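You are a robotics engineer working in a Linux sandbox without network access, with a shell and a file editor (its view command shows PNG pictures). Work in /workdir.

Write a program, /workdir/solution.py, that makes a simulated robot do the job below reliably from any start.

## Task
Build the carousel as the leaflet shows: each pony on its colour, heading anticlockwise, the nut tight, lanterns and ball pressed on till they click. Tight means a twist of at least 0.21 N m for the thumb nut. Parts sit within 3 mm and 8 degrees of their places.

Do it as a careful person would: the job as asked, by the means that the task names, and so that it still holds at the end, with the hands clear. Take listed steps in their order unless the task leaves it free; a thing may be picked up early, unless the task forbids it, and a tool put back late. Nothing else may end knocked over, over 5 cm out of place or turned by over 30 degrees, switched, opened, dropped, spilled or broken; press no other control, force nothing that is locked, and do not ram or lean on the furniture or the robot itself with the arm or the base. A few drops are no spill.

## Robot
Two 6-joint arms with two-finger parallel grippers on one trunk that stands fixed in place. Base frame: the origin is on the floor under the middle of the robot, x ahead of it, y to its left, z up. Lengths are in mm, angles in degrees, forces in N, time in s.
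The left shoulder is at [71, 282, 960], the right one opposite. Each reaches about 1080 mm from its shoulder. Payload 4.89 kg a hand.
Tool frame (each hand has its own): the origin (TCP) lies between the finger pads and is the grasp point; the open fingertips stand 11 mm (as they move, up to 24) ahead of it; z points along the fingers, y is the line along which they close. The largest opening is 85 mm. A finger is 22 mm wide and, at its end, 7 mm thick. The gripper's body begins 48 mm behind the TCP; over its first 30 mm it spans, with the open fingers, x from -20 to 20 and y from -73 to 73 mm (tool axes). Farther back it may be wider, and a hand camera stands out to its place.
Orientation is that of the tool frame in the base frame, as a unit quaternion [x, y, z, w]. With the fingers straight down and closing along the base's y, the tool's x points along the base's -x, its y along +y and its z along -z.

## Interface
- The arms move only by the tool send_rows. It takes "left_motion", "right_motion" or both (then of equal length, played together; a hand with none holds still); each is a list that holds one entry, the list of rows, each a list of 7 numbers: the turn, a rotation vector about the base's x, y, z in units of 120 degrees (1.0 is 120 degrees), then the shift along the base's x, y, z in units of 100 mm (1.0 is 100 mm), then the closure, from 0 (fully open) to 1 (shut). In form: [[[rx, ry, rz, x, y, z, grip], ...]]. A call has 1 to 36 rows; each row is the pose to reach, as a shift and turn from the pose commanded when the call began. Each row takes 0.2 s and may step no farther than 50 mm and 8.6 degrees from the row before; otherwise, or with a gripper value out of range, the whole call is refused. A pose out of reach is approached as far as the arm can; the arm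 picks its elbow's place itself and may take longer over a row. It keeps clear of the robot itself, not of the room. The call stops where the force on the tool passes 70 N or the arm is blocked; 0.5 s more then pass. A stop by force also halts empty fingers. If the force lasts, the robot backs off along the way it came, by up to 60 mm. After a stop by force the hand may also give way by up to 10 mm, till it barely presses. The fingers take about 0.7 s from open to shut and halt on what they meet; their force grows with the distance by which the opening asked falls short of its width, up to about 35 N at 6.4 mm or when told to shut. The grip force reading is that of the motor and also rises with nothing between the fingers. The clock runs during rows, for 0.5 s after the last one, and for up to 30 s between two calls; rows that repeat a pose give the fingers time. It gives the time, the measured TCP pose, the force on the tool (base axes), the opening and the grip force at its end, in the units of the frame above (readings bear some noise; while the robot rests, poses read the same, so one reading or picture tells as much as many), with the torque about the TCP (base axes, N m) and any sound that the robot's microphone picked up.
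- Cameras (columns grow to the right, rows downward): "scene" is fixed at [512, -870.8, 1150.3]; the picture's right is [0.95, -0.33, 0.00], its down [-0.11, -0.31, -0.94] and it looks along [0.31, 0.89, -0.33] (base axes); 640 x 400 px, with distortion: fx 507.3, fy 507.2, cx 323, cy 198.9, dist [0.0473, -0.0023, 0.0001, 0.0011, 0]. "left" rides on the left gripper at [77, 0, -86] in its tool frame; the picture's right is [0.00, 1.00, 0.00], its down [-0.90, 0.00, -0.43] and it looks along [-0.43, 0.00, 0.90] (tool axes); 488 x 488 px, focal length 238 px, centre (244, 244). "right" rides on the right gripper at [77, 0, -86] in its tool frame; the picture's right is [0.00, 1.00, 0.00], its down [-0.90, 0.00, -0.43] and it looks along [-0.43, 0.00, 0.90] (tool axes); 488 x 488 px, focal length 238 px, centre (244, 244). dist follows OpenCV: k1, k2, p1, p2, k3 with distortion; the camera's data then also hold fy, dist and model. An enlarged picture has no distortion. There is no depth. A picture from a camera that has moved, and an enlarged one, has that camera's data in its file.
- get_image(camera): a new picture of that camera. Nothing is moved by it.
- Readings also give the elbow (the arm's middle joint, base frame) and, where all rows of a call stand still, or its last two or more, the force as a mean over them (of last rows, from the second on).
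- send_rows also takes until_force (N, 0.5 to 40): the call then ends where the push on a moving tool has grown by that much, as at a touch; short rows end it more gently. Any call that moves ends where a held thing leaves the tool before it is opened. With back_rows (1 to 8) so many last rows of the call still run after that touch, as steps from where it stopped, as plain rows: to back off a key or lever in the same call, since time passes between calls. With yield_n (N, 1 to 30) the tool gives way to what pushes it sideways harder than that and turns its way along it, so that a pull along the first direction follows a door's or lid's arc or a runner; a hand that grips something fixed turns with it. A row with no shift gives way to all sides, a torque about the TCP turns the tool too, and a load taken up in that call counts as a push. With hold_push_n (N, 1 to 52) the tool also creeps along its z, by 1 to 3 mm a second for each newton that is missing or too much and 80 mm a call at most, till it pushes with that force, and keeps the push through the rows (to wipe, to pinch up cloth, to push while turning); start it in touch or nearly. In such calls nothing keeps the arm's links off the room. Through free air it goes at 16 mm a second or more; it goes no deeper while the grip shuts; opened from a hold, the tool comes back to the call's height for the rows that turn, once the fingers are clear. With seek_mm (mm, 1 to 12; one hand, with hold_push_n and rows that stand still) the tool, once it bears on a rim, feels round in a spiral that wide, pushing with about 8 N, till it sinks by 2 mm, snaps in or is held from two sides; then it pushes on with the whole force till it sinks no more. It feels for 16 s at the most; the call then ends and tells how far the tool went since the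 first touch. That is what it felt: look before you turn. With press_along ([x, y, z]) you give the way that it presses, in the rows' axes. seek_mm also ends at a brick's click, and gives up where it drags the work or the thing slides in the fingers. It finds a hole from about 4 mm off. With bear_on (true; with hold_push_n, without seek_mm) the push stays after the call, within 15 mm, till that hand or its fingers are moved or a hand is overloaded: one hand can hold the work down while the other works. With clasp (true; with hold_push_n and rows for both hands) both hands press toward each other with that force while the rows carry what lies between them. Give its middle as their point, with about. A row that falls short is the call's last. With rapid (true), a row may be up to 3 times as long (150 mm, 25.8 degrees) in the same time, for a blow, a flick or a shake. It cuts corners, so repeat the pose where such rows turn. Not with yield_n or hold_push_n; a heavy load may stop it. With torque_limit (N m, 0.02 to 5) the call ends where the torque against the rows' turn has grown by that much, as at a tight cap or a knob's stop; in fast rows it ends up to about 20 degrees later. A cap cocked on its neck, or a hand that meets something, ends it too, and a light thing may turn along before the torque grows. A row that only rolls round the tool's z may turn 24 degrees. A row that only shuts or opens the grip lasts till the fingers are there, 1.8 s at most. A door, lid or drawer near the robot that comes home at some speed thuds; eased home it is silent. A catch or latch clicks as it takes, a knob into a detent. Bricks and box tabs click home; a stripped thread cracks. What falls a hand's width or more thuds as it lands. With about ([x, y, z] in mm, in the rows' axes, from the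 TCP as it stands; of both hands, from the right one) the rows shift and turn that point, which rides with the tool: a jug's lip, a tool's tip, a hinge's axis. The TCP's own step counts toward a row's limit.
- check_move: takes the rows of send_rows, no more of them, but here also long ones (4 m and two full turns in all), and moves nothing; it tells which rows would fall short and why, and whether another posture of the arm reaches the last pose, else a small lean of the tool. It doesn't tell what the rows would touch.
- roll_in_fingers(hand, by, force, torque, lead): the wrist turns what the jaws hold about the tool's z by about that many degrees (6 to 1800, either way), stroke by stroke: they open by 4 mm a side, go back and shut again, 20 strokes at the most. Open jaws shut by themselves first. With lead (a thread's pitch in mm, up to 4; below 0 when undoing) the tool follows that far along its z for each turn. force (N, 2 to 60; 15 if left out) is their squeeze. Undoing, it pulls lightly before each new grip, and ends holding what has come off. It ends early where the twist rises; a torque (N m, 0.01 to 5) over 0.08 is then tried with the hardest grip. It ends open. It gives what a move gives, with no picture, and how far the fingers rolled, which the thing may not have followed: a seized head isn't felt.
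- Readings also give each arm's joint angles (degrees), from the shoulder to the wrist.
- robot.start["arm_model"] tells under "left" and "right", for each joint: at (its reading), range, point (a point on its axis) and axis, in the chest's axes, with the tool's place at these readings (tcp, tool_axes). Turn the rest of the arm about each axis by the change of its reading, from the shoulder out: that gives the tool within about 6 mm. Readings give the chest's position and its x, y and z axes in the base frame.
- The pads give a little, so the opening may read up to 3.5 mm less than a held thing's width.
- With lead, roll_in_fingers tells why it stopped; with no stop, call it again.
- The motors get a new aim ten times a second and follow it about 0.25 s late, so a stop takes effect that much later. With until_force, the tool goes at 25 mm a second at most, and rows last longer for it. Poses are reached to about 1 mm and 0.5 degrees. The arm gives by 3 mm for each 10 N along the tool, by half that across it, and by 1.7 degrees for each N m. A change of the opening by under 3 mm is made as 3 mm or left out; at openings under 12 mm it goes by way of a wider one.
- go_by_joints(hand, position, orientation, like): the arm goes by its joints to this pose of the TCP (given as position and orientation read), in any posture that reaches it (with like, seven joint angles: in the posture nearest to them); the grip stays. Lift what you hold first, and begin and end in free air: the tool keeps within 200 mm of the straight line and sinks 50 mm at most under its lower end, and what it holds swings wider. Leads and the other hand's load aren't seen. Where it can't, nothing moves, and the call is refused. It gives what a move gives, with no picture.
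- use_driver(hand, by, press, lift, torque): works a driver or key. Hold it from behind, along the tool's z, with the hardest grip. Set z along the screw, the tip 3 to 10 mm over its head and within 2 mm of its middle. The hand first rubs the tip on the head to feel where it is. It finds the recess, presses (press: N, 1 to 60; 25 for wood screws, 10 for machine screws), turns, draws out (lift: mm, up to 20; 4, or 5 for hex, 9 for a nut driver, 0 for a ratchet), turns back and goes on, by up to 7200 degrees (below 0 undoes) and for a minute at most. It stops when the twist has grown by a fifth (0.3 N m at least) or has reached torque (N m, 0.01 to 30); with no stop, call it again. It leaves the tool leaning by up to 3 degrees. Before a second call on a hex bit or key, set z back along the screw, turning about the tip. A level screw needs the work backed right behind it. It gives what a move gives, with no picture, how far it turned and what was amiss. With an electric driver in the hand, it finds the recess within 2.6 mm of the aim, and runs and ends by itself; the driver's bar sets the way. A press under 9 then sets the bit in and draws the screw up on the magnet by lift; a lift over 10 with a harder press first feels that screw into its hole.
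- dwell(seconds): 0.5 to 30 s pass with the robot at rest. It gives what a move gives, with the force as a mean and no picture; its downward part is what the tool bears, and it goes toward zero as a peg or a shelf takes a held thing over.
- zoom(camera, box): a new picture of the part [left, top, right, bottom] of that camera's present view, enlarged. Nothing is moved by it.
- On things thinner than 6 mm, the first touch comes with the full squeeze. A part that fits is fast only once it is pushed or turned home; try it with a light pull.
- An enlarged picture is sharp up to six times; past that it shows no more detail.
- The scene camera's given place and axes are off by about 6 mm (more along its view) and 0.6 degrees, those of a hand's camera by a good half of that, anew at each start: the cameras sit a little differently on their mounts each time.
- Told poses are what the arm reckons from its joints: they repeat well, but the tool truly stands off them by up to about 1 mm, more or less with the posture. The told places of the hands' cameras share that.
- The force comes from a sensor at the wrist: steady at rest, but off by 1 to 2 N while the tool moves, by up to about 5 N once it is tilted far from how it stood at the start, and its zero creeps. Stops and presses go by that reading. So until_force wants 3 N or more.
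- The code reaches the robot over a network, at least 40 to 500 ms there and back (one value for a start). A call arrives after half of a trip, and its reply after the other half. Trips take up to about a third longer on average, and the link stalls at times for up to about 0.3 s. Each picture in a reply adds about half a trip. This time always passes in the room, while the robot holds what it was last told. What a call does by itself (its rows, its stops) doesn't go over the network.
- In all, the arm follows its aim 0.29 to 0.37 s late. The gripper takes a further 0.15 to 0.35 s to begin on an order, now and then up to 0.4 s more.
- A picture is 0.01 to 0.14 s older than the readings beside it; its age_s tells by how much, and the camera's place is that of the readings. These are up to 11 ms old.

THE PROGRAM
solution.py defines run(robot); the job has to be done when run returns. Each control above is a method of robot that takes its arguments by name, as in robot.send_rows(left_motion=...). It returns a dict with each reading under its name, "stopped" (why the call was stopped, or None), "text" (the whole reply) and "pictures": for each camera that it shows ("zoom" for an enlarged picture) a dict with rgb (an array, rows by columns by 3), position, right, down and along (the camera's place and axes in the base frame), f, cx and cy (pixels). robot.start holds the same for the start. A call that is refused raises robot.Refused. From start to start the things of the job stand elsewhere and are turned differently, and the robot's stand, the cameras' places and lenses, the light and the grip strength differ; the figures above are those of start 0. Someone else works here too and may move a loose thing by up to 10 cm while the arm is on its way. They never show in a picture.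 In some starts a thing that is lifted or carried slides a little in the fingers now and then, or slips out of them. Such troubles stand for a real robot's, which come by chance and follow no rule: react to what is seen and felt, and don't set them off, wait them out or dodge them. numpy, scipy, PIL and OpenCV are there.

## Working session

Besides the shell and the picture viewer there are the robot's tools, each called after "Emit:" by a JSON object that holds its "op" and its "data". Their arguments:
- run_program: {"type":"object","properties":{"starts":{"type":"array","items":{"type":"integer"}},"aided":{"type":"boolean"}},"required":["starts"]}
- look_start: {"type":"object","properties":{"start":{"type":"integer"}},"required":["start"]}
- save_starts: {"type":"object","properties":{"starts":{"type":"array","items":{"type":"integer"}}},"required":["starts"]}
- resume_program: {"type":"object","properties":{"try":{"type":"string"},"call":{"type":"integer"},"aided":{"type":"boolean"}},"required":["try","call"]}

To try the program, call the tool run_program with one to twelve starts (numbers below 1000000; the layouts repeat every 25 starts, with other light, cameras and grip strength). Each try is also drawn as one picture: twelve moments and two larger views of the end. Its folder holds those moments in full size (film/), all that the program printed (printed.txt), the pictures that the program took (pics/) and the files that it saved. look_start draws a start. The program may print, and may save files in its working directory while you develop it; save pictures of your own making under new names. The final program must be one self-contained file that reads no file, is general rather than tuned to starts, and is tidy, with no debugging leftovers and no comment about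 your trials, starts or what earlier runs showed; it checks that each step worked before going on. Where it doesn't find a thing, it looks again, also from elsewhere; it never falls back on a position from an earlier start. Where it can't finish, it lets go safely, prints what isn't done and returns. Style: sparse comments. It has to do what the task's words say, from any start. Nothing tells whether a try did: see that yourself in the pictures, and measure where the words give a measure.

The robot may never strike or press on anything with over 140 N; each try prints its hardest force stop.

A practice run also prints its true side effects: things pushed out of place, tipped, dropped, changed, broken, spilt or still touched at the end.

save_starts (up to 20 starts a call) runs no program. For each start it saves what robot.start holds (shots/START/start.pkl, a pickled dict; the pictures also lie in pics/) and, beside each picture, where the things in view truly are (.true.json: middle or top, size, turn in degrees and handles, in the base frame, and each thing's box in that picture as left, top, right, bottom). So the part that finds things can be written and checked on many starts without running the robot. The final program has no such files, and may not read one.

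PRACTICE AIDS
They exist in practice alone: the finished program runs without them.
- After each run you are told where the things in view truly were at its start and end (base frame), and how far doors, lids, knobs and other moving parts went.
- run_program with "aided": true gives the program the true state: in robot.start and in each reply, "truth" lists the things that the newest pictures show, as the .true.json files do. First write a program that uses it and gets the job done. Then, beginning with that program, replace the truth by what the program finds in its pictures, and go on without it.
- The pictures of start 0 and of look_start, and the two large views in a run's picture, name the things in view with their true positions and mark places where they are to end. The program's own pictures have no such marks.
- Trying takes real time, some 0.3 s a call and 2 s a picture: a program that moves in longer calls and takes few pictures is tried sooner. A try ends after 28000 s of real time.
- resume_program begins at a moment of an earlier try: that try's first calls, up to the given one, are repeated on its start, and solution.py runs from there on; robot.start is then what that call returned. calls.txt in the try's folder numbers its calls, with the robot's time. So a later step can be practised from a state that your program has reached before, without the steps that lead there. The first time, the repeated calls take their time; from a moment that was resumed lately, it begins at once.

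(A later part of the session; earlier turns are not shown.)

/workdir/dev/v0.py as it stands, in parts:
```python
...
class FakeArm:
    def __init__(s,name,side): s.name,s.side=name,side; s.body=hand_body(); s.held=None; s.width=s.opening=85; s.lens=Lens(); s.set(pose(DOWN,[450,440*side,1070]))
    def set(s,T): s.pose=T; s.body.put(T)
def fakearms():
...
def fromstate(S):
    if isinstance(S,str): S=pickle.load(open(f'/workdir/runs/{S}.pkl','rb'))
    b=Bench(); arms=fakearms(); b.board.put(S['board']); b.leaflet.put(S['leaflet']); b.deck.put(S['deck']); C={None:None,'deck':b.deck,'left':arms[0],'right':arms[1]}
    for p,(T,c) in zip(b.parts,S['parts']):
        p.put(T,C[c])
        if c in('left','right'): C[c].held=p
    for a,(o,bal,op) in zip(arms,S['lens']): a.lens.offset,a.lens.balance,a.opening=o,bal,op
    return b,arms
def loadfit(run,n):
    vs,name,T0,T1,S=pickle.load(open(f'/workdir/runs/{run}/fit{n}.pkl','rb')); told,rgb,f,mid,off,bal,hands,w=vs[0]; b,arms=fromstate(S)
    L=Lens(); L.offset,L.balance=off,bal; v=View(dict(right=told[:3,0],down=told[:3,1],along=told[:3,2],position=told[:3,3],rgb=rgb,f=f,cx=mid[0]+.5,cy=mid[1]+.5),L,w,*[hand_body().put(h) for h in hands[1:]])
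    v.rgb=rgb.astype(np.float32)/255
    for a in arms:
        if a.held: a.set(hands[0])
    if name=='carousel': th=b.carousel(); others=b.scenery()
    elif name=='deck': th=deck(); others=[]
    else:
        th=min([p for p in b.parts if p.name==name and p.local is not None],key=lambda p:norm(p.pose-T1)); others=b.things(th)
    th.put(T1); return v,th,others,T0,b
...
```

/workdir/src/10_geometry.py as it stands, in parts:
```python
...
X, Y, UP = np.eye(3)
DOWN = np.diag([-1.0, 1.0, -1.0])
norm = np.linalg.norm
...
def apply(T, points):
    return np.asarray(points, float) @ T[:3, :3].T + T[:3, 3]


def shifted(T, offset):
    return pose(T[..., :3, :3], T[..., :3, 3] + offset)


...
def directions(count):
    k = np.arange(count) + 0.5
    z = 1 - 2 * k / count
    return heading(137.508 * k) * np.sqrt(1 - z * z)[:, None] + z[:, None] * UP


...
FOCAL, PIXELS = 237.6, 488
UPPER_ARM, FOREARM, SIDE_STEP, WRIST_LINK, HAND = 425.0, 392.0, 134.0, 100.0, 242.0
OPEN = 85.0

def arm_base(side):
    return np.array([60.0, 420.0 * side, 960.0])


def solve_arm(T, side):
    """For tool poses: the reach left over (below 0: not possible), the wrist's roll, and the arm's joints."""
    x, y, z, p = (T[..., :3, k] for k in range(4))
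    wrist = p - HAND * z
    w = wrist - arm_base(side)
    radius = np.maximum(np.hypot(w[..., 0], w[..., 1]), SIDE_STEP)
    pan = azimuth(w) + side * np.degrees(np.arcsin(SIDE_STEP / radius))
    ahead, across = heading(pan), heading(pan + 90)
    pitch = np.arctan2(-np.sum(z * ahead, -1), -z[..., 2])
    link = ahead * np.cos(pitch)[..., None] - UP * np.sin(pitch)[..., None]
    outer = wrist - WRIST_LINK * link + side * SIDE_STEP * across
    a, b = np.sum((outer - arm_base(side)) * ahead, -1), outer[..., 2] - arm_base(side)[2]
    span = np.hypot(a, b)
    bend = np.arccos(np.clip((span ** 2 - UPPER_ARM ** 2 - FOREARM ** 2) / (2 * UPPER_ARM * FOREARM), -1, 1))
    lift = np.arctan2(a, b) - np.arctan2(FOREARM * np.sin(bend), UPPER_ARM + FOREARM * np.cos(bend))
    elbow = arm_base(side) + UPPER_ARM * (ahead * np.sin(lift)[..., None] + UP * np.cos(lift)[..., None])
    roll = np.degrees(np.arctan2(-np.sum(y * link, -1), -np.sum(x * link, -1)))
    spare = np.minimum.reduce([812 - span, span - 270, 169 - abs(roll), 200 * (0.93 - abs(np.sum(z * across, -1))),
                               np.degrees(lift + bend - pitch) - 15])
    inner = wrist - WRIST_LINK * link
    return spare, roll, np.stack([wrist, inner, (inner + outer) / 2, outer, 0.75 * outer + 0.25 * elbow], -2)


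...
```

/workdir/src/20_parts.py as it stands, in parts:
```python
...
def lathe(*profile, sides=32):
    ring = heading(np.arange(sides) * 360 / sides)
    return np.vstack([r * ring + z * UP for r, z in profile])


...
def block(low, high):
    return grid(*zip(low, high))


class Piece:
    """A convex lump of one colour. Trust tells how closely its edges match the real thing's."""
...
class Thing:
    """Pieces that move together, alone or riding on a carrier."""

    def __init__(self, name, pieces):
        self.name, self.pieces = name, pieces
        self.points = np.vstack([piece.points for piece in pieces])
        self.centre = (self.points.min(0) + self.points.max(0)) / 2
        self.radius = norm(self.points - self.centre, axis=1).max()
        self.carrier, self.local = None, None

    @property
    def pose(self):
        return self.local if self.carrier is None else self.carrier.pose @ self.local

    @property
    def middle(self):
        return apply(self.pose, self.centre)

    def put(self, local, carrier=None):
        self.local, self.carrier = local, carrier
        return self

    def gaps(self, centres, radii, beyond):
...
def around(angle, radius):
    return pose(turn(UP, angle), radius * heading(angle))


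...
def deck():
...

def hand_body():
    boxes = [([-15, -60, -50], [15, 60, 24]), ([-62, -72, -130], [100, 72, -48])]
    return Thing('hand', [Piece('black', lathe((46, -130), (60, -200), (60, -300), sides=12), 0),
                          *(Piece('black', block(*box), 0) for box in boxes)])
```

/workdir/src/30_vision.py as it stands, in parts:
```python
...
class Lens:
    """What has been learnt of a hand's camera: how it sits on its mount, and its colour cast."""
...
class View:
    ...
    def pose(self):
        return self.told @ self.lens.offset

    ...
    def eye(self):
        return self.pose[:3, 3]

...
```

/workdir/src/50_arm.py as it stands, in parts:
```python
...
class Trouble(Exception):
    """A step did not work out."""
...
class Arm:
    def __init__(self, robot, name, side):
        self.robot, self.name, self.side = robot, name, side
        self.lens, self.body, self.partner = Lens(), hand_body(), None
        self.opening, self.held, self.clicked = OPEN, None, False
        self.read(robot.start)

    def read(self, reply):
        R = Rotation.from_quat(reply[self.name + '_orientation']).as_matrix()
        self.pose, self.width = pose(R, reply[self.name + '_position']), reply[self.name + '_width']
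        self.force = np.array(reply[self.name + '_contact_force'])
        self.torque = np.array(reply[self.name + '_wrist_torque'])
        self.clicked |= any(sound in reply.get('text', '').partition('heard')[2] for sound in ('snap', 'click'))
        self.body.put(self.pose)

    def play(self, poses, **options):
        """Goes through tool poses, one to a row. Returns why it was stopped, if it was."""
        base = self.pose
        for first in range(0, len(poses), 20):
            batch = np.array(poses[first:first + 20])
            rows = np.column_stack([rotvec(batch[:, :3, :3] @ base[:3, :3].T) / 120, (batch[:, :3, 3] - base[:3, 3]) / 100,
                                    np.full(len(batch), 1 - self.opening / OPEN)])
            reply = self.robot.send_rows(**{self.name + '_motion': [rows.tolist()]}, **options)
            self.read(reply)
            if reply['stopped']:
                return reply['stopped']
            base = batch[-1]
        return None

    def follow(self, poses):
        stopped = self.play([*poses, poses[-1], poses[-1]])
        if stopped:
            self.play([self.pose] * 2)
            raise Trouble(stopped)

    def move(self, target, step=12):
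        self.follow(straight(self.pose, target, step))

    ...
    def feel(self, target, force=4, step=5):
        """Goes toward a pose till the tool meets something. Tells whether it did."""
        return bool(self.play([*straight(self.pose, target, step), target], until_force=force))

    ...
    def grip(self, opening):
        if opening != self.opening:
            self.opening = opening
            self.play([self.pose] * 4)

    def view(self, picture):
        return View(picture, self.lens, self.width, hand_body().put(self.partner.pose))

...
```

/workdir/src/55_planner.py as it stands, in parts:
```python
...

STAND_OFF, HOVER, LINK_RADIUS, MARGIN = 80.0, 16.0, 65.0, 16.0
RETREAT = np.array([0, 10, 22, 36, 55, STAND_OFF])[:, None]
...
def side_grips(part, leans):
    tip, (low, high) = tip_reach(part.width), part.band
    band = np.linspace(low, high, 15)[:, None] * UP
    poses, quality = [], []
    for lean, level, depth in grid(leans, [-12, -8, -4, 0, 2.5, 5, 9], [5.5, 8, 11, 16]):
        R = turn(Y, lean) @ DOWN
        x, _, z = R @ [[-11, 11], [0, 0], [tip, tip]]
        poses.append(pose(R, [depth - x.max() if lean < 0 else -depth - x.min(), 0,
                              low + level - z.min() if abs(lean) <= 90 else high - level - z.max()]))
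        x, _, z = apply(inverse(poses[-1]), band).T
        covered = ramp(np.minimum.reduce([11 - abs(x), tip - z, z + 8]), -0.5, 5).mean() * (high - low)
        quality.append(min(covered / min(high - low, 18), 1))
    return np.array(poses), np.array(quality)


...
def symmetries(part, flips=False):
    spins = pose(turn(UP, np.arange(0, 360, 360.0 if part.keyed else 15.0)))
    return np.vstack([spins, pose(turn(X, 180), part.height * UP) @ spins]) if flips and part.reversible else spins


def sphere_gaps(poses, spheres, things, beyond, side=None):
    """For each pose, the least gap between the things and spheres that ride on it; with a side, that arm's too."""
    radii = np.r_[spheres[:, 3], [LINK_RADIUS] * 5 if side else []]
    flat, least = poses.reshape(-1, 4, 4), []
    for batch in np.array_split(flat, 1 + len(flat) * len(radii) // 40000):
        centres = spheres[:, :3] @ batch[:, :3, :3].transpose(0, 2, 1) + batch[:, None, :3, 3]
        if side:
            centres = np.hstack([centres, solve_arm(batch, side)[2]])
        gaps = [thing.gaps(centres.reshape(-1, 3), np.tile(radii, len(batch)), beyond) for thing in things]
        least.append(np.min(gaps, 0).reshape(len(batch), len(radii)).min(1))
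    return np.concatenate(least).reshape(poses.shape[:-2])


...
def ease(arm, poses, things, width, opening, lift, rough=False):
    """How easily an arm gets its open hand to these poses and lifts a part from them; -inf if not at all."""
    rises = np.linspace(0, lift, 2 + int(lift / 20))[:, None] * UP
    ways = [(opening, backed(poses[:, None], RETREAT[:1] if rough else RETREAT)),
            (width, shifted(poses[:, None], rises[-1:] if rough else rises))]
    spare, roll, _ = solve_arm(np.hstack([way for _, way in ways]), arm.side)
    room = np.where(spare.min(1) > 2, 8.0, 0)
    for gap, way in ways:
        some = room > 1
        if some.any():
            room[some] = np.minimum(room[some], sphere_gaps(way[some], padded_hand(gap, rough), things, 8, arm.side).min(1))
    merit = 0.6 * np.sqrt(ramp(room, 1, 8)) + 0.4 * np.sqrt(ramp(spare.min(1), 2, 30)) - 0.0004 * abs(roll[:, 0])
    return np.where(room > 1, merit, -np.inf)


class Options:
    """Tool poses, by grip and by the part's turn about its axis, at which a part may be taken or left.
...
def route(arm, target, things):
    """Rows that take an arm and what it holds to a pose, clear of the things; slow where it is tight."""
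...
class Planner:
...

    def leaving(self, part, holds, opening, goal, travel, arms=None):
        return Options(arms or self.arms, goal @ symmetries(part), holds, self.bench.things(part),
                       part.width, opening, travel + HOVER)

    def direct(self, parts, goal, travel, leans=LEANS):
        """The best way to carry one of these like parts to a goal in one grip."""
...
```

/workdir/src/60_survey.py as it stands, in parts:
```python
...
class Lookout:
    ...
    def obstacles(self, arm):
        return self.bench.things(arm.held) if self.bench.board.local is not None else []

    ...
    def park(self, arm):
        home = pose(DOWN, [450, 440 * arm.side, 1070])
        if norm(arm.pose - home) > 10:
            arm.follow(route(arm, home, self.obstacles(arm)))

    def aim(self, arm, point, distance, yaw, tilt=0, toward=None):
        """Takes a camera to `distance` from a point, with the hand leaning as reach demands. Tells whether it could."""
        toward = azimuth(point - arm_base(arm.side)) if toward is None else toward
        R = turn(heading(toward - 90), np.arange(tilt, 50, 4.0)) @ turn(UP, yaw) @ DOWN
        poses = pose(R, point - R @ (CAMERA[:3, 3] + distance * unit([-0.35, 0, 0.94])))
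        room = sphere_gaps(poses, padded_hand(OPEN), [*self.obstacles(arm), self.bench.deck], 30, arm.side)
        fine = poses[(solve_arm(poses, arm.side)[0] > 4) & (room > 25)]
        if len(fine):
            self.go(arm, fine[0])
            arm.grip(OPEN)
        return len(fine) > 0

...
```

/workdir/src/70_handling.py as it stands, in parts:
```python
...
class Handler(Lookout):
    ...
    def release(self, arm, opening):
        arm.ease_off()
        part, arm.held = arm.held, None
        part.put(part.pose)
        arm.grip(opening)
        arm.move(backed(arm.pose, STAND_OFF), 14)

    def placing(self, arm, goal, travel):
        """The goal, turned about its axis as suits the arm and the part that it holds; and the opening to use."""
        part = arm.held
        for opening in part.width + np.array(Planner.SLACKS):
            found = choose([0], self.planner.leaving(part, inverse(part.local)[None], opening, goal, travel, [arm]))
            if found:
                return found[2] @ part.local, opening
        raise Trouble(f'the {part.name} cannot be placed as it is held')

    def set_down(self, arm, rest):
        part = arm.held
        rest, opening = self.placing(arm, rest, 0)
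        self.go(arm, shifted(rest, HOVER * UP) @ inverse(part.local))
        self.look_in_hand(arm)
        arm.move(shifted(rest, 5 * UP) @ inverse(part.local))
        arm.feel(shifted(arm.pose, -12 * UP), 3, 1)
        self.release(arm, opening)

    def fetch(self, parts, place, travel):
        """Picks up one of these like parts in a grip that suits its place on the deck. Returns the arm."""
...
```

```bash
cd /workdir; for s in 1 104 106 109; do echo == $s; grep -v " play " runs/018_start$s/log.txt | awk -F'[][ ]' '$2>67' | grep -E "PICK|STATE|in_place|!!|TROUBLE" | cut -c1-130 | head -70; done | head -150
```

```text
== 1
[76 126] PICK teal drum left merit 3.26 open 50 ok True lean -50 tcp [-8.5  2.2 33.3]
[85 166]    !! the left tool went since the first touch: [0.2, -2.7, -0.8]
[88 171]  fit in_place teal drum 0.73 [-0.5 -2.3  0.5] [-0.1 -0.3  0.4]
[88 171] STATE teal drum
[98 195] PICK white drum right merit 3.33 open 50 ok True lean -42 tcp [-7.  -4.1 33.9]
[104 209]    !! the right tool went since the first touch: [-0.4, -1.8, -26.0]
[106 220]    !! the right tool went since the first touch: [0.3, 0.6, -79.7]
[111 232]  fit in_place white drum 0.72 [-0.8 -1.7 -0.2] [-0.1  0.1 -0.1]
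[111 232] STATE white drum
[119 248] PICK purple drum right merit 3.33 open 50 ok True lean -42 tcp [-6.8 -3.6 33.9]
[130 276]  fit in_place purple drum 0.81 [ 0.3  0.4 -1.1] [ 0.   0.1 -0.7]
[130 276] STATE purple drum
[138 293] PICK orange drum right merit 3.33 open 50 ok True lean -42 tcp [-8.3 -2.5 33.4]
[147 312]    !! the right tool went since the first touch: [0.7, 1.2, -14.2]
[149 325]    !! the right tool went since the first touch: [0.2, 0.2, -80.1]
[152 330]  fit in_place orange drum 0.81 [ 0.1  1.4 -1. ] [-0.1  0.1  1. ]
[152 330] STATE orange drum
[162 350] PICK lantern left merit 2.21 open 30 ok True lean 62 tcp [-20.2  -0.5  26.4]
[168 366]    !! the left tool went since the first touch: [-0.5, -0.2, -7.9] / heard: snap
[171 371]  fit in_place lantern 0.68 [ 1.4  0.5 -2.3] [ 0.5 -0.4  1.1]
[171 371] STATE lantern 1
[180 390] PICK lantern left merit 2.32 open 30 ok True lean -57 tcp [-21.5  -0.4  27.1]
[186 400]    !! the left tool went since the first touch: [0.4, -0.1, -0.8] / heard: snap
[189 405]  fit in_place lantern 0.69 [ 1.5 -1.3  0.1] [ 0.  -0.8  0.1]
[189 405] STATE lantern 2
[198 428] PICK lantern left merit 2.50 open 30 ok True lean 96 tcp [-19.6  -0.4   7.5]
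[215 466] PICK lantern right merit 2.45 open 30 ok True lean 14 tcp [-11.3  -0.1  35.4]
[221 477]    !! the right tool went since the first touch: [-0.1, -0.4, -0.8] / heard: snap
[224 481]  fit in_place lantern 0.74 [ 0.1 -0.2 -0.7] [ 0.  -0.1  0.2]
[224 481] STATE lantern 3
[233 528] PICK lantern left merit 2.45 open 30 ok True lean -95 tcp [-19.6  -0.6  20. ]
[250 567] PICK lantern left merit 2.39 open 30 ok True lean 51 tcp [-16.1  -0.4  28.5]
[259 598]    !! the left tool went since the first touch: [5.5, 0.1, -2.3]
[260 603]    !! the left tool went since the first touch: [-4.2, 1.6, -9.0] / heard: snap
[263 607]  fit in_place lantern 0.79 [-0.4 -0.5 -0.5] [-0.9  0.1 -0.1]
[263 607] STATE lantern 4
[273 633] PICK purple pony left merit 3.46 open 26 ok True lean -0 tcp [  0.2   0.4 112.6]
[289 674] PICK lantern left merit 2.50 open 30 ok True lean -83 tcp [-20.2  -0.3  13.1]
[298 703] lantern 5 TROUBLE the lantern cannot be reached
[298 703] STATE trouble
== 104
[78 169] PICK teal drum right merit 3.04 open 50 ok True lean -117 tcp [-14.1  -0.7  -0.4]
[78 169] teal drum TROUBLE the teal drum cannot be placed as it is held
[78 169] STATE trouble
== 106
[76 150] PICK teal drum left merit 3.33 open 50 ok True lean -42 tcp [ 6.3 -3.7 32.9]
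[91 191]  fit in_place teal drum 0.76 [ 0.7 -0.3  0.3] [ 0.2 -0.1  0.7]
[91 191] STATE teal drum
[101 218] PICK white drum right merit 3.33 open 50 ok True lean -42 tcp [ 0.1 -8.9 33.8]
[112 256]  fit in_place white drum 0.71 [-0.7  0.4  0. ] [-0.1  0.1 -0.3]
[112 256] STATE white drum
[120 273] PICK purple drum right merit 3.33 open 50 ok True lean -42 tcp [-6.4  4.  33.3]
[127 297]    !! the right tool went since the first touch: [0.7, 1.2, -80.1]
[133 310]  fit in_place purple drum 0.76 [ 0.1  2.  -0.9] [0.  0.  0.5]
[133 310] STATE purple drum
[142 333] PICK orange drum left merit 3.33 open 50 ok True lean -42 tcp [ 7.7 -0.  33.6]
[153 361]  fit in_place orange drum 0.81 [-0.  -0.5  0.2] [ 0.2 -0.   0.1]
[153 361] STATE orange drum
[163 384] PICK lantern left merit 2.25 open 30 ok True lean -35 tcp [-17.5   0.8  31. ]
[169 399]    !! the left tool went since the first touch: [-0.6, 0.1, -0.9] / heard: snap
[172 404]  fit in_place lantern 0.73 [ 1.6 -1.4 -1.2] [ 0.  -0.7  0. ]
[172 404] STATE lantern 1
[180 449] PICK lantern left merit 2.49 open 30 ok True lean 84 tcp [-19.6  -0.2  18.4]
[200 494] PICK lantern right merit 2.52 open 30 ok True lean 55 tcp [-17.3   0.2  30. ]
[209 514]    !! the right tool went since the first touch: [0.0, -0.7, -8.5] / heard: snap
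[212 519]  fit in_place lantern 0.75 [0.  0.2 0.2] [-0.2 -0.1  0.1]
[212 519] STATE lantern 2
[223 544] PICK lantern left merit 2.36 open 30 ok True lean -28 tcp [-15.7   0.6  35.2]
[229 560]    !! the left tool went since the first touch: [0.1, -0.1, -0.8] / heard: snap
[232 565]  fit in_place lantern 0.64 [ 0.8 -1.  -0.4] [ 0.2 -0.5  0.9]
[232 565] STATE lantern 3
[240 602] PICK lantern left merit 2.31 open 30 ok True lean 85 tcp [-19.   -0.5   1.2]
[256 643] PICK lantern right merit 2.44 open 30 ok True lean 48 tcp [-15.6   0.1  30.3]
[265 663]    !! the right tool went since the first touch: [0.1, -0.2, -0.7] / heard: snap
[268 668]  fit in_place lantern 0.71 [ 0.2 -0.2 -0.2] [-0.1 -0.   0. ]
[268 668] STATE lantern 4
[277 698] PICK lantern left merit 2.52 open 30 ok True lean -71 tcp [-21.5   0.3  26.9]
[297 745] PICK lantern right merit 3.27 open 30 ok True lean 0 tcp [-4.  -2.5 29.7]
[302 754]    !! the right tool went since the first touch: [-0.4, 0.2, -0.8] / heard: snap
[305 759]  fit in_place lantern 0.70 [ 0.8  0.2 -1.8] [ 0.2 -1.  -0.1]
[305 759] STATE lantern 5
[314 793] PICK lantern left merit 2.50 open 30 ok True lean -96 tcp [-19.9   0.5   9.8]
[321 813] lantern 6 TROUBLE the lantern cannot be reached
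[321 813] STATE trouble
== 109
[73 150] PICK teal drum right merit 3.33 open 50 ok True lean -42 tcp [-8.1  0.4 32.8]
[86 188]  fit in_place teal drum 0.78 [ 0.5  0.3 -0.1] [ 0.   0.1 -0.9]
[86 188] STATE teal drum
[94 208] PICK white drum right merit 3.33 open 50 ok True lean -42 tcp [-7.1 -3.4 34. ]
[100 230]    !! the right tool went since the first touch: [0.6, 0.7, -80.4]
[105 243]  fit in_place white drum 0.77 [-0.1  1.1  0. ] [-0.   0.1 -0.5]
[105 243] STATE white drum
[113 260] PICK purple drum right merit 3.32 open 50 ok True lean -42 tcp [-7.7 -1.7 33.6]
[119 292]    !! the right tool went since the first touch: [0.8, -1.6, -79.8]
[123 302]  fit in_place purple drum 0.83 [ 0.5 -1.3 -0.4] [-0.   0.2 -0. ]
[123 302] STATE purple drum
[131 320] PICK orange drum right merit 3.33 open 50 ok True lean -42 tcp [ 4.7 -5.3 32.8]
[141 347]  fit in_place orange drum 0.82 [ 0.3  0.8 -0.2] [0.  0.2 0.3]
[141 347] STATE orange drum
[151 377] PICK lantern left merit 3.08 open 30 ok True lean -7 tcp [ 2.5 -0.1 30.5]
[157 392]    !! the left tool went since the first touch: [-0.3, 0.2, -0.7] / heard: snap
[160 396]  fit in_place lantern 0.70 [ 1.2 -0.8 -1.8] [-0.4 -0.8 -0.4]
[160 396] STATE lantern 1
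[171 424] PICK lantern right merit 2.35 open 30 ok True lean -27 tcp [-16.1   0.4  35.3]
[177 437]    !! the right tool went since the first touch: [-0.3, 0.0, -0.9] / heard: snap
[180 442]  fit in_place lantern 0.71 [ 1.1  1.6 -1.9] [ 0.6 -0.9 -0.2]
[180 442] STATE lantern 2
[189 464] PICK lantern left merit 2.40 open 30 ok True lean -27 tcp [-15.7   0.2  35.9]
[195 479]    !! the left tool went since the first touch: [0.1, 0.2, -0.7] / heard: snap
[198 484]  fit in_place lantern 0.74 [ 1.8 -0.7 -1.5] [-0.1 -0.9  0.7]
[198 484] STATE lantern 3
[201 497]    !! right hand out of reach, approached as far as the arm can: row 2 (row 2: the arm would meet the other arm; short b
[202 497] lantern 4 TROUBLE the lantern is not where it was
[202 497] STATE trouble
```

View /workdir/runs/018_start1/film.png

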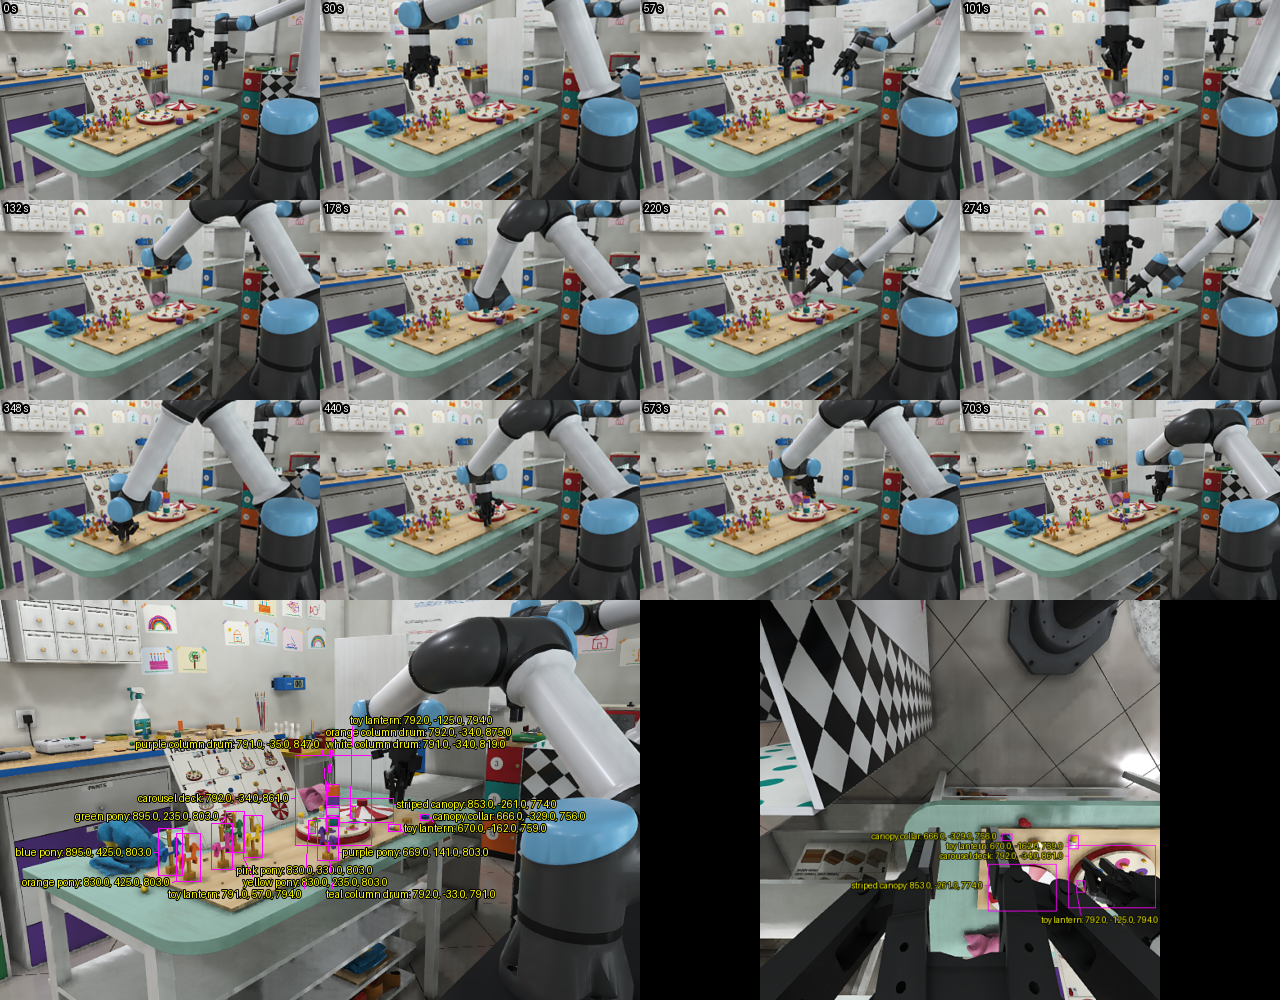

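```bash
cd /workdir && sed -n 1,48p runs/018_start1/log.txt | cut -c1-150 | grep -v "^.* play .* f \[.\{0,40\}XXX" | head -60; echo; grep -E "^\[(7[6-9]|8[0-8]) " runs/018_start1/log.txt | cut -c1-170; echo; tail -8 runs/018_start109/log.txt | cut -c1-330
```

```text
[1 2]   r play 9  at [ 449.9 -439.9 1069.5] err [-0.1  0.1 -0.5] f [ 0.1  0.4 -0.2] w 85.1 
[2 5]   l play 7  at [ 559.8  200.  1090.1] err [-0.2  0.   0.1] f [-0.6 -0.1  0.2] w 85.1 
[7 8]   l play 8  at [ 692.1   94.8 1028.6] err [ 0.2  0.  -0.6] f [-0.5  0.8  0.2] w 85.1 
[8 8]  fit deck_views deck 0.90 [-1.   0.9  4.6] [-0.1  0.2 -0.1]
[9 12]   l play 16  at [ 658.3  -30.1 1028.5] err [0.  0.3 0.2] f [-0.7  0.9  0.1] w 85.1 
[10 12]  fit deck_views deck 0.85 [ 3.4 -0.  -4. ] [-0.1  0.1 -0. ]
[12 19]   l play 29  at [ 715.6   71.5 1029.7] err [ 0.1 -0.1  0.2] f [-0.2  0.5  0.1] w 85.1 
[13 19]  fit deck_views deck 0.88 [ 0.3 -0.7  0.7] [0.2 0.1 0.1]
[14 22]   l play 12  at [692.6 154.9 969.1] err [ 0.3  0.3 -0. ] f [-0.3  0.5  0.4] w 85.1 
[15 22]  fit deck_views deck 0.86 [-0.8  0.8  2.3] [ 0.  -0.1  0.5]
[16 26]   l play 15  at [ 733.4  165.3 1008.6] err [-0.6 -0.3  0. ] f [-0.3 -0.2 -0.4] w 85.1 
[21 30]   l play 11  at [ 714.2  455.4 1008.4] err [-0.  -0.2 -0.2] f [ 0.6 -0.1 -0.2] w 85.1 
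[26 32]   l play 8  at [ 864.3  365.9 1008.7] err [0.1 0.4 0.1] f [0.3 0.  0.5] w 85.1 
[31 36]   l play 14  at [ 449.9  439.3 1070.3] err [-0.1 -0.7  0.3] f [-0.1  0.2 -0.4] w 85.1 
[32 40]   r play 14  at [ 677.8  -91.7 1033.2] err [ 0.2 -0.2  0.6] f [-0.5 -0.3 -0.2] w 85.1 
[33 40]  fit deck_views deck 0.82 [ 1.7 -0.4  0.8] [ 0.2 -0.   1.2]
[34 44]   r play 16  at [ 713.8 -132.7 1033.8] err [-0.5  0.3 -0.5] f [-0.8  0.6 -0.3] w 85.1 
[35 44]  fit deck_views deck 0.77 [ 0.1 -0.6  2.9] [0.1 0.3 0.1]
[37 51]   r play 28  at [ 656.   -34.1 1032.6] err [ 0.4 -0.1 -0.1] f [-0.4  0.2  0. ] w 85.1 
[38 51]  fit deck_views deck 0.88 [0.7 0.2 0.1] [-0.  -0.1 -0.4]
[40 57]   r play 22  at [ 700.3 -217.2  977.6] err [-0.1  0.1  1. ] f [-0.6  1.3  0.8] w 85.1 
[41 57]  fit deck_views deck 0.83 [0.7 0.7 0.5] [ 0.2  0.1 -0.6]
[42 61]   r play 16  at [ 733.7  -94.2 1008.1] err [-0.1  0.2 -0.5] f [ 0.  -0.2 -0.4] w 85.1 
[47 64]   r play 11  at [ 714.2 -384.5 1008.9] err [ 0.6 -0.1  0.3] f [ 0.1  0.3 -0.3] w 85.1 
[52 67]   r play 8  at [ 863.  -294.2 1008.4] err [-0.7  0.3 -0.2] f [-0.5 -0.5 -0.5] w 85.1 
[56 67]  fit fit_fixtures board 0.75 [ 2.4  4.5 -0. ] [0.  0.  0.1]
[56 67]  fit fit_fixtures leaflet 0.43 [ 3.4 12.3  0. ] [-0.   0.   0.9]
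[57 86]   r play 4  at [ 863.  -294.3 1008.4] err [ 0.  -0.1  0. ] f [-0.3 -0.6 -0.3] w 0.0 
[58 89]   r play 11  at [ 669.9 -180.2  799.9] err [ 0.4 -0.2  0.1] f [0.2 0.  0. ] w 0.0 
[59 91]   r play 6 {'until_force': 4} at [ 669.6 -180.   780. ] err [ 0.1 -0.   0.2] f [0.  0.2 0.1] w 0.0 
[60 93]   r play 13 {'until_force': 4} at [ 669.4 -180.   774.7] err [-0.2  0.   5.7] f [-0.2 -0.2  0.4] w 0.0 stopped in row 8 (right hand): the forc
[61 94]   r play 4  at [ 669.5 -180.1  794.7] err [ 0.1 -0.1  0. ] f [-0.2  0.  -0.8] w 0.0 
[62 97]   l play 4  at [ 450.   439.5 1070.3] err [0.1 0.2 0. ] f [-0.3  0.  -0.2] w 0.0 
[63 101]   r play 15  at [ 450.1 -440.  1070. ] err [0.1 0.  0. ] f [-0.4  0.3 -0.6] w 0.0 
[64 105]   l play 16  at [769.  139.7 799.4] err [-0.3 -0.4 -0.4] f [-0.6  0.7  0. ] w 0.0 
[65 106]   l play 5 {'until_force': 4} at [769.6 140.4 780.3] err [0.3 0.3 0.5] f [-0.4  0.   0.7] w 0.0 
[66 109]   l play 13 {'until_force': 4} at [769.6 140.4 775.9] err [0.  0.  6.6] f [-0.6  0.   0.8] w 0.0 stopped in row 9 (left hand): the force on t
[67 110]   l play 4  at [769.6 140.3 795.6] err [ 0.  -0.1 -0.3] f [0.3 0.  0.3] w 0.0 
[67 110] STATE survey
[67 110] [] [792.1 -30.5 777.5]
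[68 114]   l play 4  at [769.6 140.3 795.5] err [ 0.   0.  -0.1] f [0.3 0.  0.2] w 50.4 
[69 117]   l play 13  at [929.5  30.9 848.8] err [-0.4 -0.1 -0.1] f [-0.5  0.8  0. ] w 50.4 
[70 117]  sighting teal drum 0.81 (array([954.1,  -5.5, 761.5]), array([ 0.4, -0. ,  0.9]))
[70 117]  fit look_again teal drum 0.85 [0.7 0.2 1. ] [-1.3 -0.1 -3. ]
[71 119]   l play 4  at [939.8  19.3 824.5] err [0.  0.3 0.4] f [-0.9  1.1  0.2] w 50.4 
[72 121]   l play 5  at [947.8   8.6 801.1] err [-0.   0.  -0.6] f [-0.9  1.  -0.3] w 50.4 
[73 122]   l play 6 {'until_force': 5} at [955.6  -1.  781.7] err [0.4 0.1 0.7] f [-0.3  0.9  0.1] w 50.4 
[74 124]   l play 4  at [955.7  -0.9 781.8] err [0.1 0.1 0.1] f [0.  0.7 0.3] w 34.7 

[76 126]  fit look_in_hand teal drum 0.52 [-0.   0.2 -0.2] [ 0.6  0.4 -0.3]
[76 126] PICK teal drum left merit 3.26 open 50 ok True lean -50 tcp [-8.5  2.2 33.3]
[78 133]   l play 21  at [ 785.7  -24.1 1021.1] err [-0.   0.2  0.3] f [-1.2  0.7 -1.1] w 34.7 
[79 133]  fit look_in_hand teal drum 0.38 [ 0.2 -0.6  0. ] [ 0.6  0.8 -0. ]
[79 133]  fit look_in_hand teal drum 0.47 [ 0.3 -0.7 -0.2] [1.  1.4 0. ]
[79 133]  fit look_in_hand teal drum 0.15 [-0.7  0.2  0.8] [-4.3 -3.8 -0.1]
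[79 133]  fit look_in_hand teal drum 0.35 [ 2.7 -3.1 -1.4] [ 8.4  8.8 -0. ]
[79 133]  fit look_in_hand teal drum 0.78 [-4.9  4.3 -0.7] [13.6 14.4 -0.1]
[80 133]  fit fit_deck carousel 0.89 [0.7 0.7 0.8] [ 0.2  0.1 -0.2]
[81 135]   l play 4  at [ 786.   -23.  1009.4] err [ 0.5 -0.1  0.6] f [-1.5  0.7 -0.4] w 34.7 
[82 139]   l play 102 {'until_force': 4} at [786.5 -23.2 974.3] err [  0.5  -0.2 166.5] f [-0.5 -0.2 -0.9] w 34.7 stopped in row 20 (left hand): the force on the tool cha
[83 152]   l play 2 {'hold_push_n': 8, 'press_along': [0, 0, -1], 'seek_mm': 5} at [786.3 -23.3 894.8] err [ -0.2  -0.1 -79.5] f [ 1.6 -1.1  0.8] w 34.4 
[84 155]   l play 45 {'until_force': 4} at [786.1 -23.2 869.8] err [-0.2  0.1 62. ] f [-1.1  0.6 -0.7] w 34.4 stopped in row 15 (left hand): the force on the tool changed
[85 166]    !! the left tool went since the first touch: [0.2, -2.7, -0.8]
[85 166]   l play 2 {'hold_push_n': 8, 'press_along': [0, 0, -1], 'seek_mm': 5} at [786.2 -26.2 810.5] err [  0.1  -3.  -59.3] f [-2.2 -2.3  0.3] w 34.4 stopped in row 2 
[86 169]   l play 4  at [786.2 -26.2 810.4] err [ 0.   0.  -0.1] f [-1.2  0.9 -0.4] w 50.4 
[87 171]   l play 8  at [743.4  20.1 859.7] err [ 1.2  1.8 -0.5] f [-1.4  1.  -1. ] w 50.4 
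[88 171]  fit in_place teal drum 0.73 [-0.5 -2.3  0.5] [-0.1 -0.3  0.4]
[88 171] STATE teal drum

[198 484] STATE lantern 3
[199 491]   l play 16  at [ 449.9  439.4 1070.1] err [-0.1 -0.6  0.1] f [ 0.8  0.4 -1.4] w 30.1 
[201 497]    !! right hand out of reach, approached as far as the arm can: row 2 (row 2: the arm would meet the other arm; short by 14.0 mm and 2.0 degrees)
[201 497]   r play 28  at [379.  189.1 844.4] err [ 10.5 -92.9  33. ] f [-3.3 -4.1  1.1] w 30.1 
[202 497]  sighting lantern 0.00 False
[202 497]  fit look_again lantern 0.00 [0. 0. 0.] [0. 0. 0.]
[202 497] lantern 4 TROUBLE the lantern is not where it was
[202 497] STATE trouble
```

```bash
cd /workdir && cat > /tmp/t.py <<'E'
exec(open('/workdir/dev/v0.py').read())
for st,ang in ('018_start1/state298',150),('018_start106/state321',210):
    b,arms=fromstate(st); P=Planner(b,arms)
    for l in b.lanterns: print(l.carrier is None, l.middle, l.pose[:3,2], apply(l.pose,l.points)[:,2].min())
    print(b.board.pose[:3,3])
    loose=[l for l in b.lanterns if l.carrier is None]
    for ang in (150,210):
        print(ang,[ (p and (p.merit,p.arm.name)) for p in [P.direct([l],b.deck.pose@around(ang,91),9) for l in loose]])
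E
OMP_NUM_THREADS=1 python3 /tmp/t.py; tail -22 runs/018_start1/log.txt | cut -c1-170
```

```text
False [870.62  13.36 794.51] [-0. -0.  1.] 777.4342497891735
True [870.66 511.48 746.61] [-0.88  0.47 -0.02] 738.6100924937181
True [ 669.63 -159.86  757.79] [-1.  0.  0.] 749.7892334169298
False [ 793.27 -123.97  794.51] [ 0. -0.  1.] 777.4342497891735
False [791.34  58.02 794.51] [ 0. -0.  1.] 777.4342497891735
False [871.59 -77.63 794.51] [-0. -0.  1.] 777.4342497891735
[809.33  40.11 751.49]
150 [None, None]
210 [None, None]
False [ 888.42 -105.71  794.46] [0. 0. 1.] 777.3831144303019
False [ 809.73 -151.4   794.46] [ 0. -0.  1.] 777.3831144303019
False [888.2  -14.71 794.46] [-0.  0.  1.] 777.3831144303019
False [730.58 -15.1  794.46] [-0.  0.  1.] 777.3831144303019
False [809.28  30.6  794.46] [-0.  0.  1.] 777.3831144303019
True [ 669.96 -180.69  757.56] [-1.  0. -0.] 749.5585649478555
[809.43 -60.71 751.44]
150 [None]
210 [None]
[278 646]   l play 14 {'until_force': 3} at [669.4 140.1 864.4] err [-0.1 -0.2  7.8] f [0.7 0.3 0.8] w 11.5 stopped in row 8 (left hand): the force on the tool changed by
[279 648]   l play 4  at [669.5 140.  864.4] err [ 0.1 -0.1  0. ] f [1.2 0.4 0.2] w 26.5 
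[280 651]   l play 8  at [668.9 140.1 943.6] err [-0.4  0.  -0.8] f [0.5 0.  0.9] w 26.5 
[281 660]   l play 4  at [669.  140.1 944.7] err [0.1 0.  1.1] f [ 0.7 -0.1  1.3] w 30.4 
[282 665]   l play 19  at [923.5 361.7 858.9] err [ 0.3  0.2 -0.5] f [0.  0.2 0.9] w 30.4 
[283 665]  sighting lantern 0.79 (array([926.4, 360.1, 758.9]), array([-0.7,  0.7,  0. ]))
[283 665]  fit look_again lantern 0.77 [-0.2  1.3 -1.3] [ 0.  -0.2 -1.2]
[284 667]   l play 4  at [925.4 360.9 828. ] err [-0.  -0.2 -0.2] f [0.5 0.5 0.6] w 30.4 
[285 668]   l play 5  at [927.5 359.2 802.7] err [ 0.2 -0.1  0.3] f [0.6 0.4 0.9] w 30.4 
[286 670]   l play 6 {'until_force': 5} at [929.1 357.5 778.9] err [ 0.1 -0.1  0.4] f [0.3 0.7 1.1] w 30.4 
[287 672]   l play 4  at [929.1 357.5 778.9] err [0. 0. 0.] f [0.4 0.8 1. ] w 15.7 
[288 674]   l play 5  at [929.  357.6 792.3] err [-0.1  0.1 -0.6] f [0.6 0.4 0.2] w 15.7 
[289 674]  fit look_in_hand lantern 0.53 [-0.6  0.1 -0.4] [0.5 0.5 0.4]
[289 674] PICK lantern left merit 2.50 open 30 ok True lean -83 tcp [-20.2  -0.3  13.1]
[293 695]   l play 66  at [ 673.3 -159.7  796.3] err [-0.1 -0.1  0.6] f [0.3 0.6 0.9] w 15.7 
[294 695]  fit look_in_hand lantern 0.51 [-0.1  0.9 -0.4] [-0.  -0.1 -0.2]
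[295 697]   l play 3  at [ 673.1 -160.7  784.7] err [-0.4 -0.1 -0.4] f [0.4 0.  0.8] w 15.7 
[296 699]   l play 14 {'until_force': 3} at [ 673.7 -160.5  778.4] err [0.6 0.2 5.7] f [-0.3  0.5  0.9] w 15.7 stopped in row 10 (left hand): the force on the tool change
[297 701]   l play 4  at [ 673.7 -160.5  778.4] err [0. 0. 0.] f [0.  0.5 1.1] w 30.4 
[298 703]   l play 8  at [ 663.9 -160.7  857.6] err [-0.4 -0.1 -0.2] f [ 0.9 -0.1  0.6] w 30.4 
[298 703] lantern 5 TROUBLE the lantern cannot be reached
[298 703] STATE trouble
```

```bash
cd /workdir && python3 - <<'P'
def sub(f,a,b,n=1):
    s=open(f).read(); assert s.count(a)>=1,(f,a); open(f,'w').write(s.replace(a,b) if n==0 else s.replace(a,b,n))
sub('src/10_geometry.py',"""    return spare, roll, np.stack([wrist, inner, (inner + outer) / 2, outer, 0.75 * outer + 0.25 * elbow], -2)""",
"""    forearm = [outer + t * (elbow - outer) for t in (0, 0.25, 0.5, 0.75, 1)]
    return spare, roll, np.stack([wrist, inner, (inner + outer) / 2, *forearm], -2)""")
sub('src/10_geometry.py',"""UPPER_ARM, FOREARM, SIDE_STEP, WRIST_LINK, HAND = 425.0, 392.0, 134.0, 100.0, 242.0
""","""UPPER_ARM, FOREARM, SIDE_STEP, WRIST_LINK, HAND, LINK_RADIUS = 425.0, 392.0, 134.0, 100.0, 242.0, 65.0
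""")
sub('src/10_geometry.py',"""def solve_arm(""","""def home(side):
    return pose(DOWN, [450, 440 * side, 1070])


def solve_arm(""")
sub('src/10_geometry.py',"and the arm's joints.","and points along the arm.")
s=open('src/20_parts.py').read()
s=s[:s.index('def hand_body')]+'''def arm_body(T, side):
    boxes = [([-15, -60, -50], [15, 60, 24]), ([-62, -72, -130], [100, 72, -48])]
    hand = [lathe((46, -130), (60, -200), (60, -300), sides=12), *(block(*box) for box in boxes)]
    joints, knob = [*solve_arm(T, side)[2][[0, 1, 3, -1]], arm_base(side)], (LINK_RADIUS + 10) * directions(30)
    links = [np.vstack([a + knob, b + knob]) for a, b in zip(joints, joints[1:])]
    return Thing('arm', [Piece('black', points, 0) for points in links + [apply(T, p) for p in hand]]).put(np.eye(4))
'''
open('src/20_parts.py','w').write(s)
sub('src/50_arm.py',"self.lens, self.body, self.partner = Lens(), hand_body(), None","self.lens, self.partner, self.parked = Lens(), None, arm_body(home(side), side)")
sub('src/50_arm.py',"""        self.body.put(self.pose)
""","""
    @property
    def body(self):
        return arm_body(self.pose, self.side)
""")
sub('src/50_arm.py',"hand_body().put(self.partner.pose)","self.partner.body")
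sub('src/50_arm.py',"""        if stopped:
            self.play([self.pose] * 2)
            raise Trouble(stopped)
""","""        if stopped:
            self.play([self.pose] * 2)
            raise Trouble(stopped)
        if norm(self.pose[:3, 3] - poses[-1][:3, 3]) > 12:
            raise Trouble(f'the {self.name} arm fell short')
""")
sub('src/50_arm.py',"""            if reply['stopped']:
                return reply['stopped']
""","""            if reply['stopped'] or 'out of reach' in reply['text']:
                return reply['stopped'] or 'out of reach'
""")
sub('src/55_planner.py',"STAND_OFF, HOVER, LINK_RADIUS, MARGIN = 80.0, 16.0, 65.0, 16.0","STAND_OFF, HOVER, MARGIN = 80.0, 16.0, 16.0")
sub('src/55_planner.py',"[LINK_RADIUS] * 5","[LINK_RADIUS] * 8")
sub('src/55_planner.py',"[5.5, 8, 11, 16]","[3.5, 5.5, 8, 11, 16]")
sub('src/55_planner.py',"""    rises = np.linspace(0, lift""","""    things, rises = [*things, arm.partner.parked], np.linspace(0, lift""")
sub('src/55_planner.py',"""    def leaving(self, part, holds, opening, goal, travel, arms=None):
        return Options(arms or self.arms, goal @ symmetries(part), holds,""","""    def leaving(self, part, holds, opening, goal, travel, holder=None):
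        return Options([holder] if holder else self.arms, goal @ symmetries(part, flips=bool(holder)), holds,""")
sub('src/70_handling.py',"goal, travel, [arm]))","goal, travel, arm))")
sub('src/60_survey.py',"""        home = pose(DOWN, [450, 440 * arm.side, 1070])
        if norm(arm.pose - home) > 10:
            arm.follow(route(arm, home, self.obstacles(arm)))""","""        if norm(arm.pose - home(arm.side)) > 10:
            arm.follow(route(arm, home(arm.side), self.obstacles(arm)))""")
sub('src/60_survey.py',"""            arm.grip(OPEN)
        return len""","""            arm.grip(0 if arm.held else OPEN)
        return len""")
sub('src/70_handling.py',"""        arm.feel(shifted(arm.pose, -12 * UP), 3, 1)
        self.release(arm, opening)
""","""        arm.feel(shifted(arm.pose, -12 * UP), 3, 1)
        self.release(arm, opening)
        part.put(rest)
""")
sub('dev/v0.py',"s.body=hand_body(); s.held=None; s.width=s.opening=85; s.lens=Lens(); s.set(pose(DOWN,[450,440*side,1070]))\n    def set(s,T): s.pose=T; s.body.put(T)","s.held=None; s.width=s.opening=85; s.lens=Lens(); s.set(home(side)); s.parked=s.body\n    def set(s,T): s.pose=T; s.body=arm_body(T,s.side)")
sub('dev/v0.py',",L,w,*[hand_body().put(h) for h in hands[1:]])",",L,w)")
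P
grep -n "height" src/80_job.py | head -20; grep -h "out of reach" runs/*/log.txt | head
```

```text
18:            level += drum.height
25:            level += part.height
28:    def over(self, arm, place, height):
29:        return shifted(self.bench.deck.pose @ place, height * UP) @ inverse(arm.held.local)
31:    def height(self, arm, place):
34:    def line_up(self, arm, place, height):
35:        """Holds the part at a height over its place, by sight."""
38:            self.go(arm, self.over(arm, place, height))
43:                self.check_deck(arm, place[:3, 3] + (height - HOVER) * UP)
44:            if norm(self.over(arm, place, height)[:3, 3] - arm.pose[:3, 3]) < 4:
51:            arm.feel(shifted(arm.pose, -(self.height(arm, place) + 3) * UP), 4, 2)
52:            if self.height(arm, place) > 2.5:
54:            if self.height(arm, place) < 2.5:
63:            if self.height(arm, place) < 2.5:
65:            arm.move(shifted(arm.pose, (TENON_HEIGHT + 4 - self.height(arm, place)) * UP))
72:            arm.press(force, seek=5 if self.height(arm, place) > 6 or force == 8 else None)
[201 497]    !! right hand out of reach, approached as far as the arm can: row 2 (row 2: the arm would meet the other arm; short by 14.0 mm and 2.0 degrees)
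```

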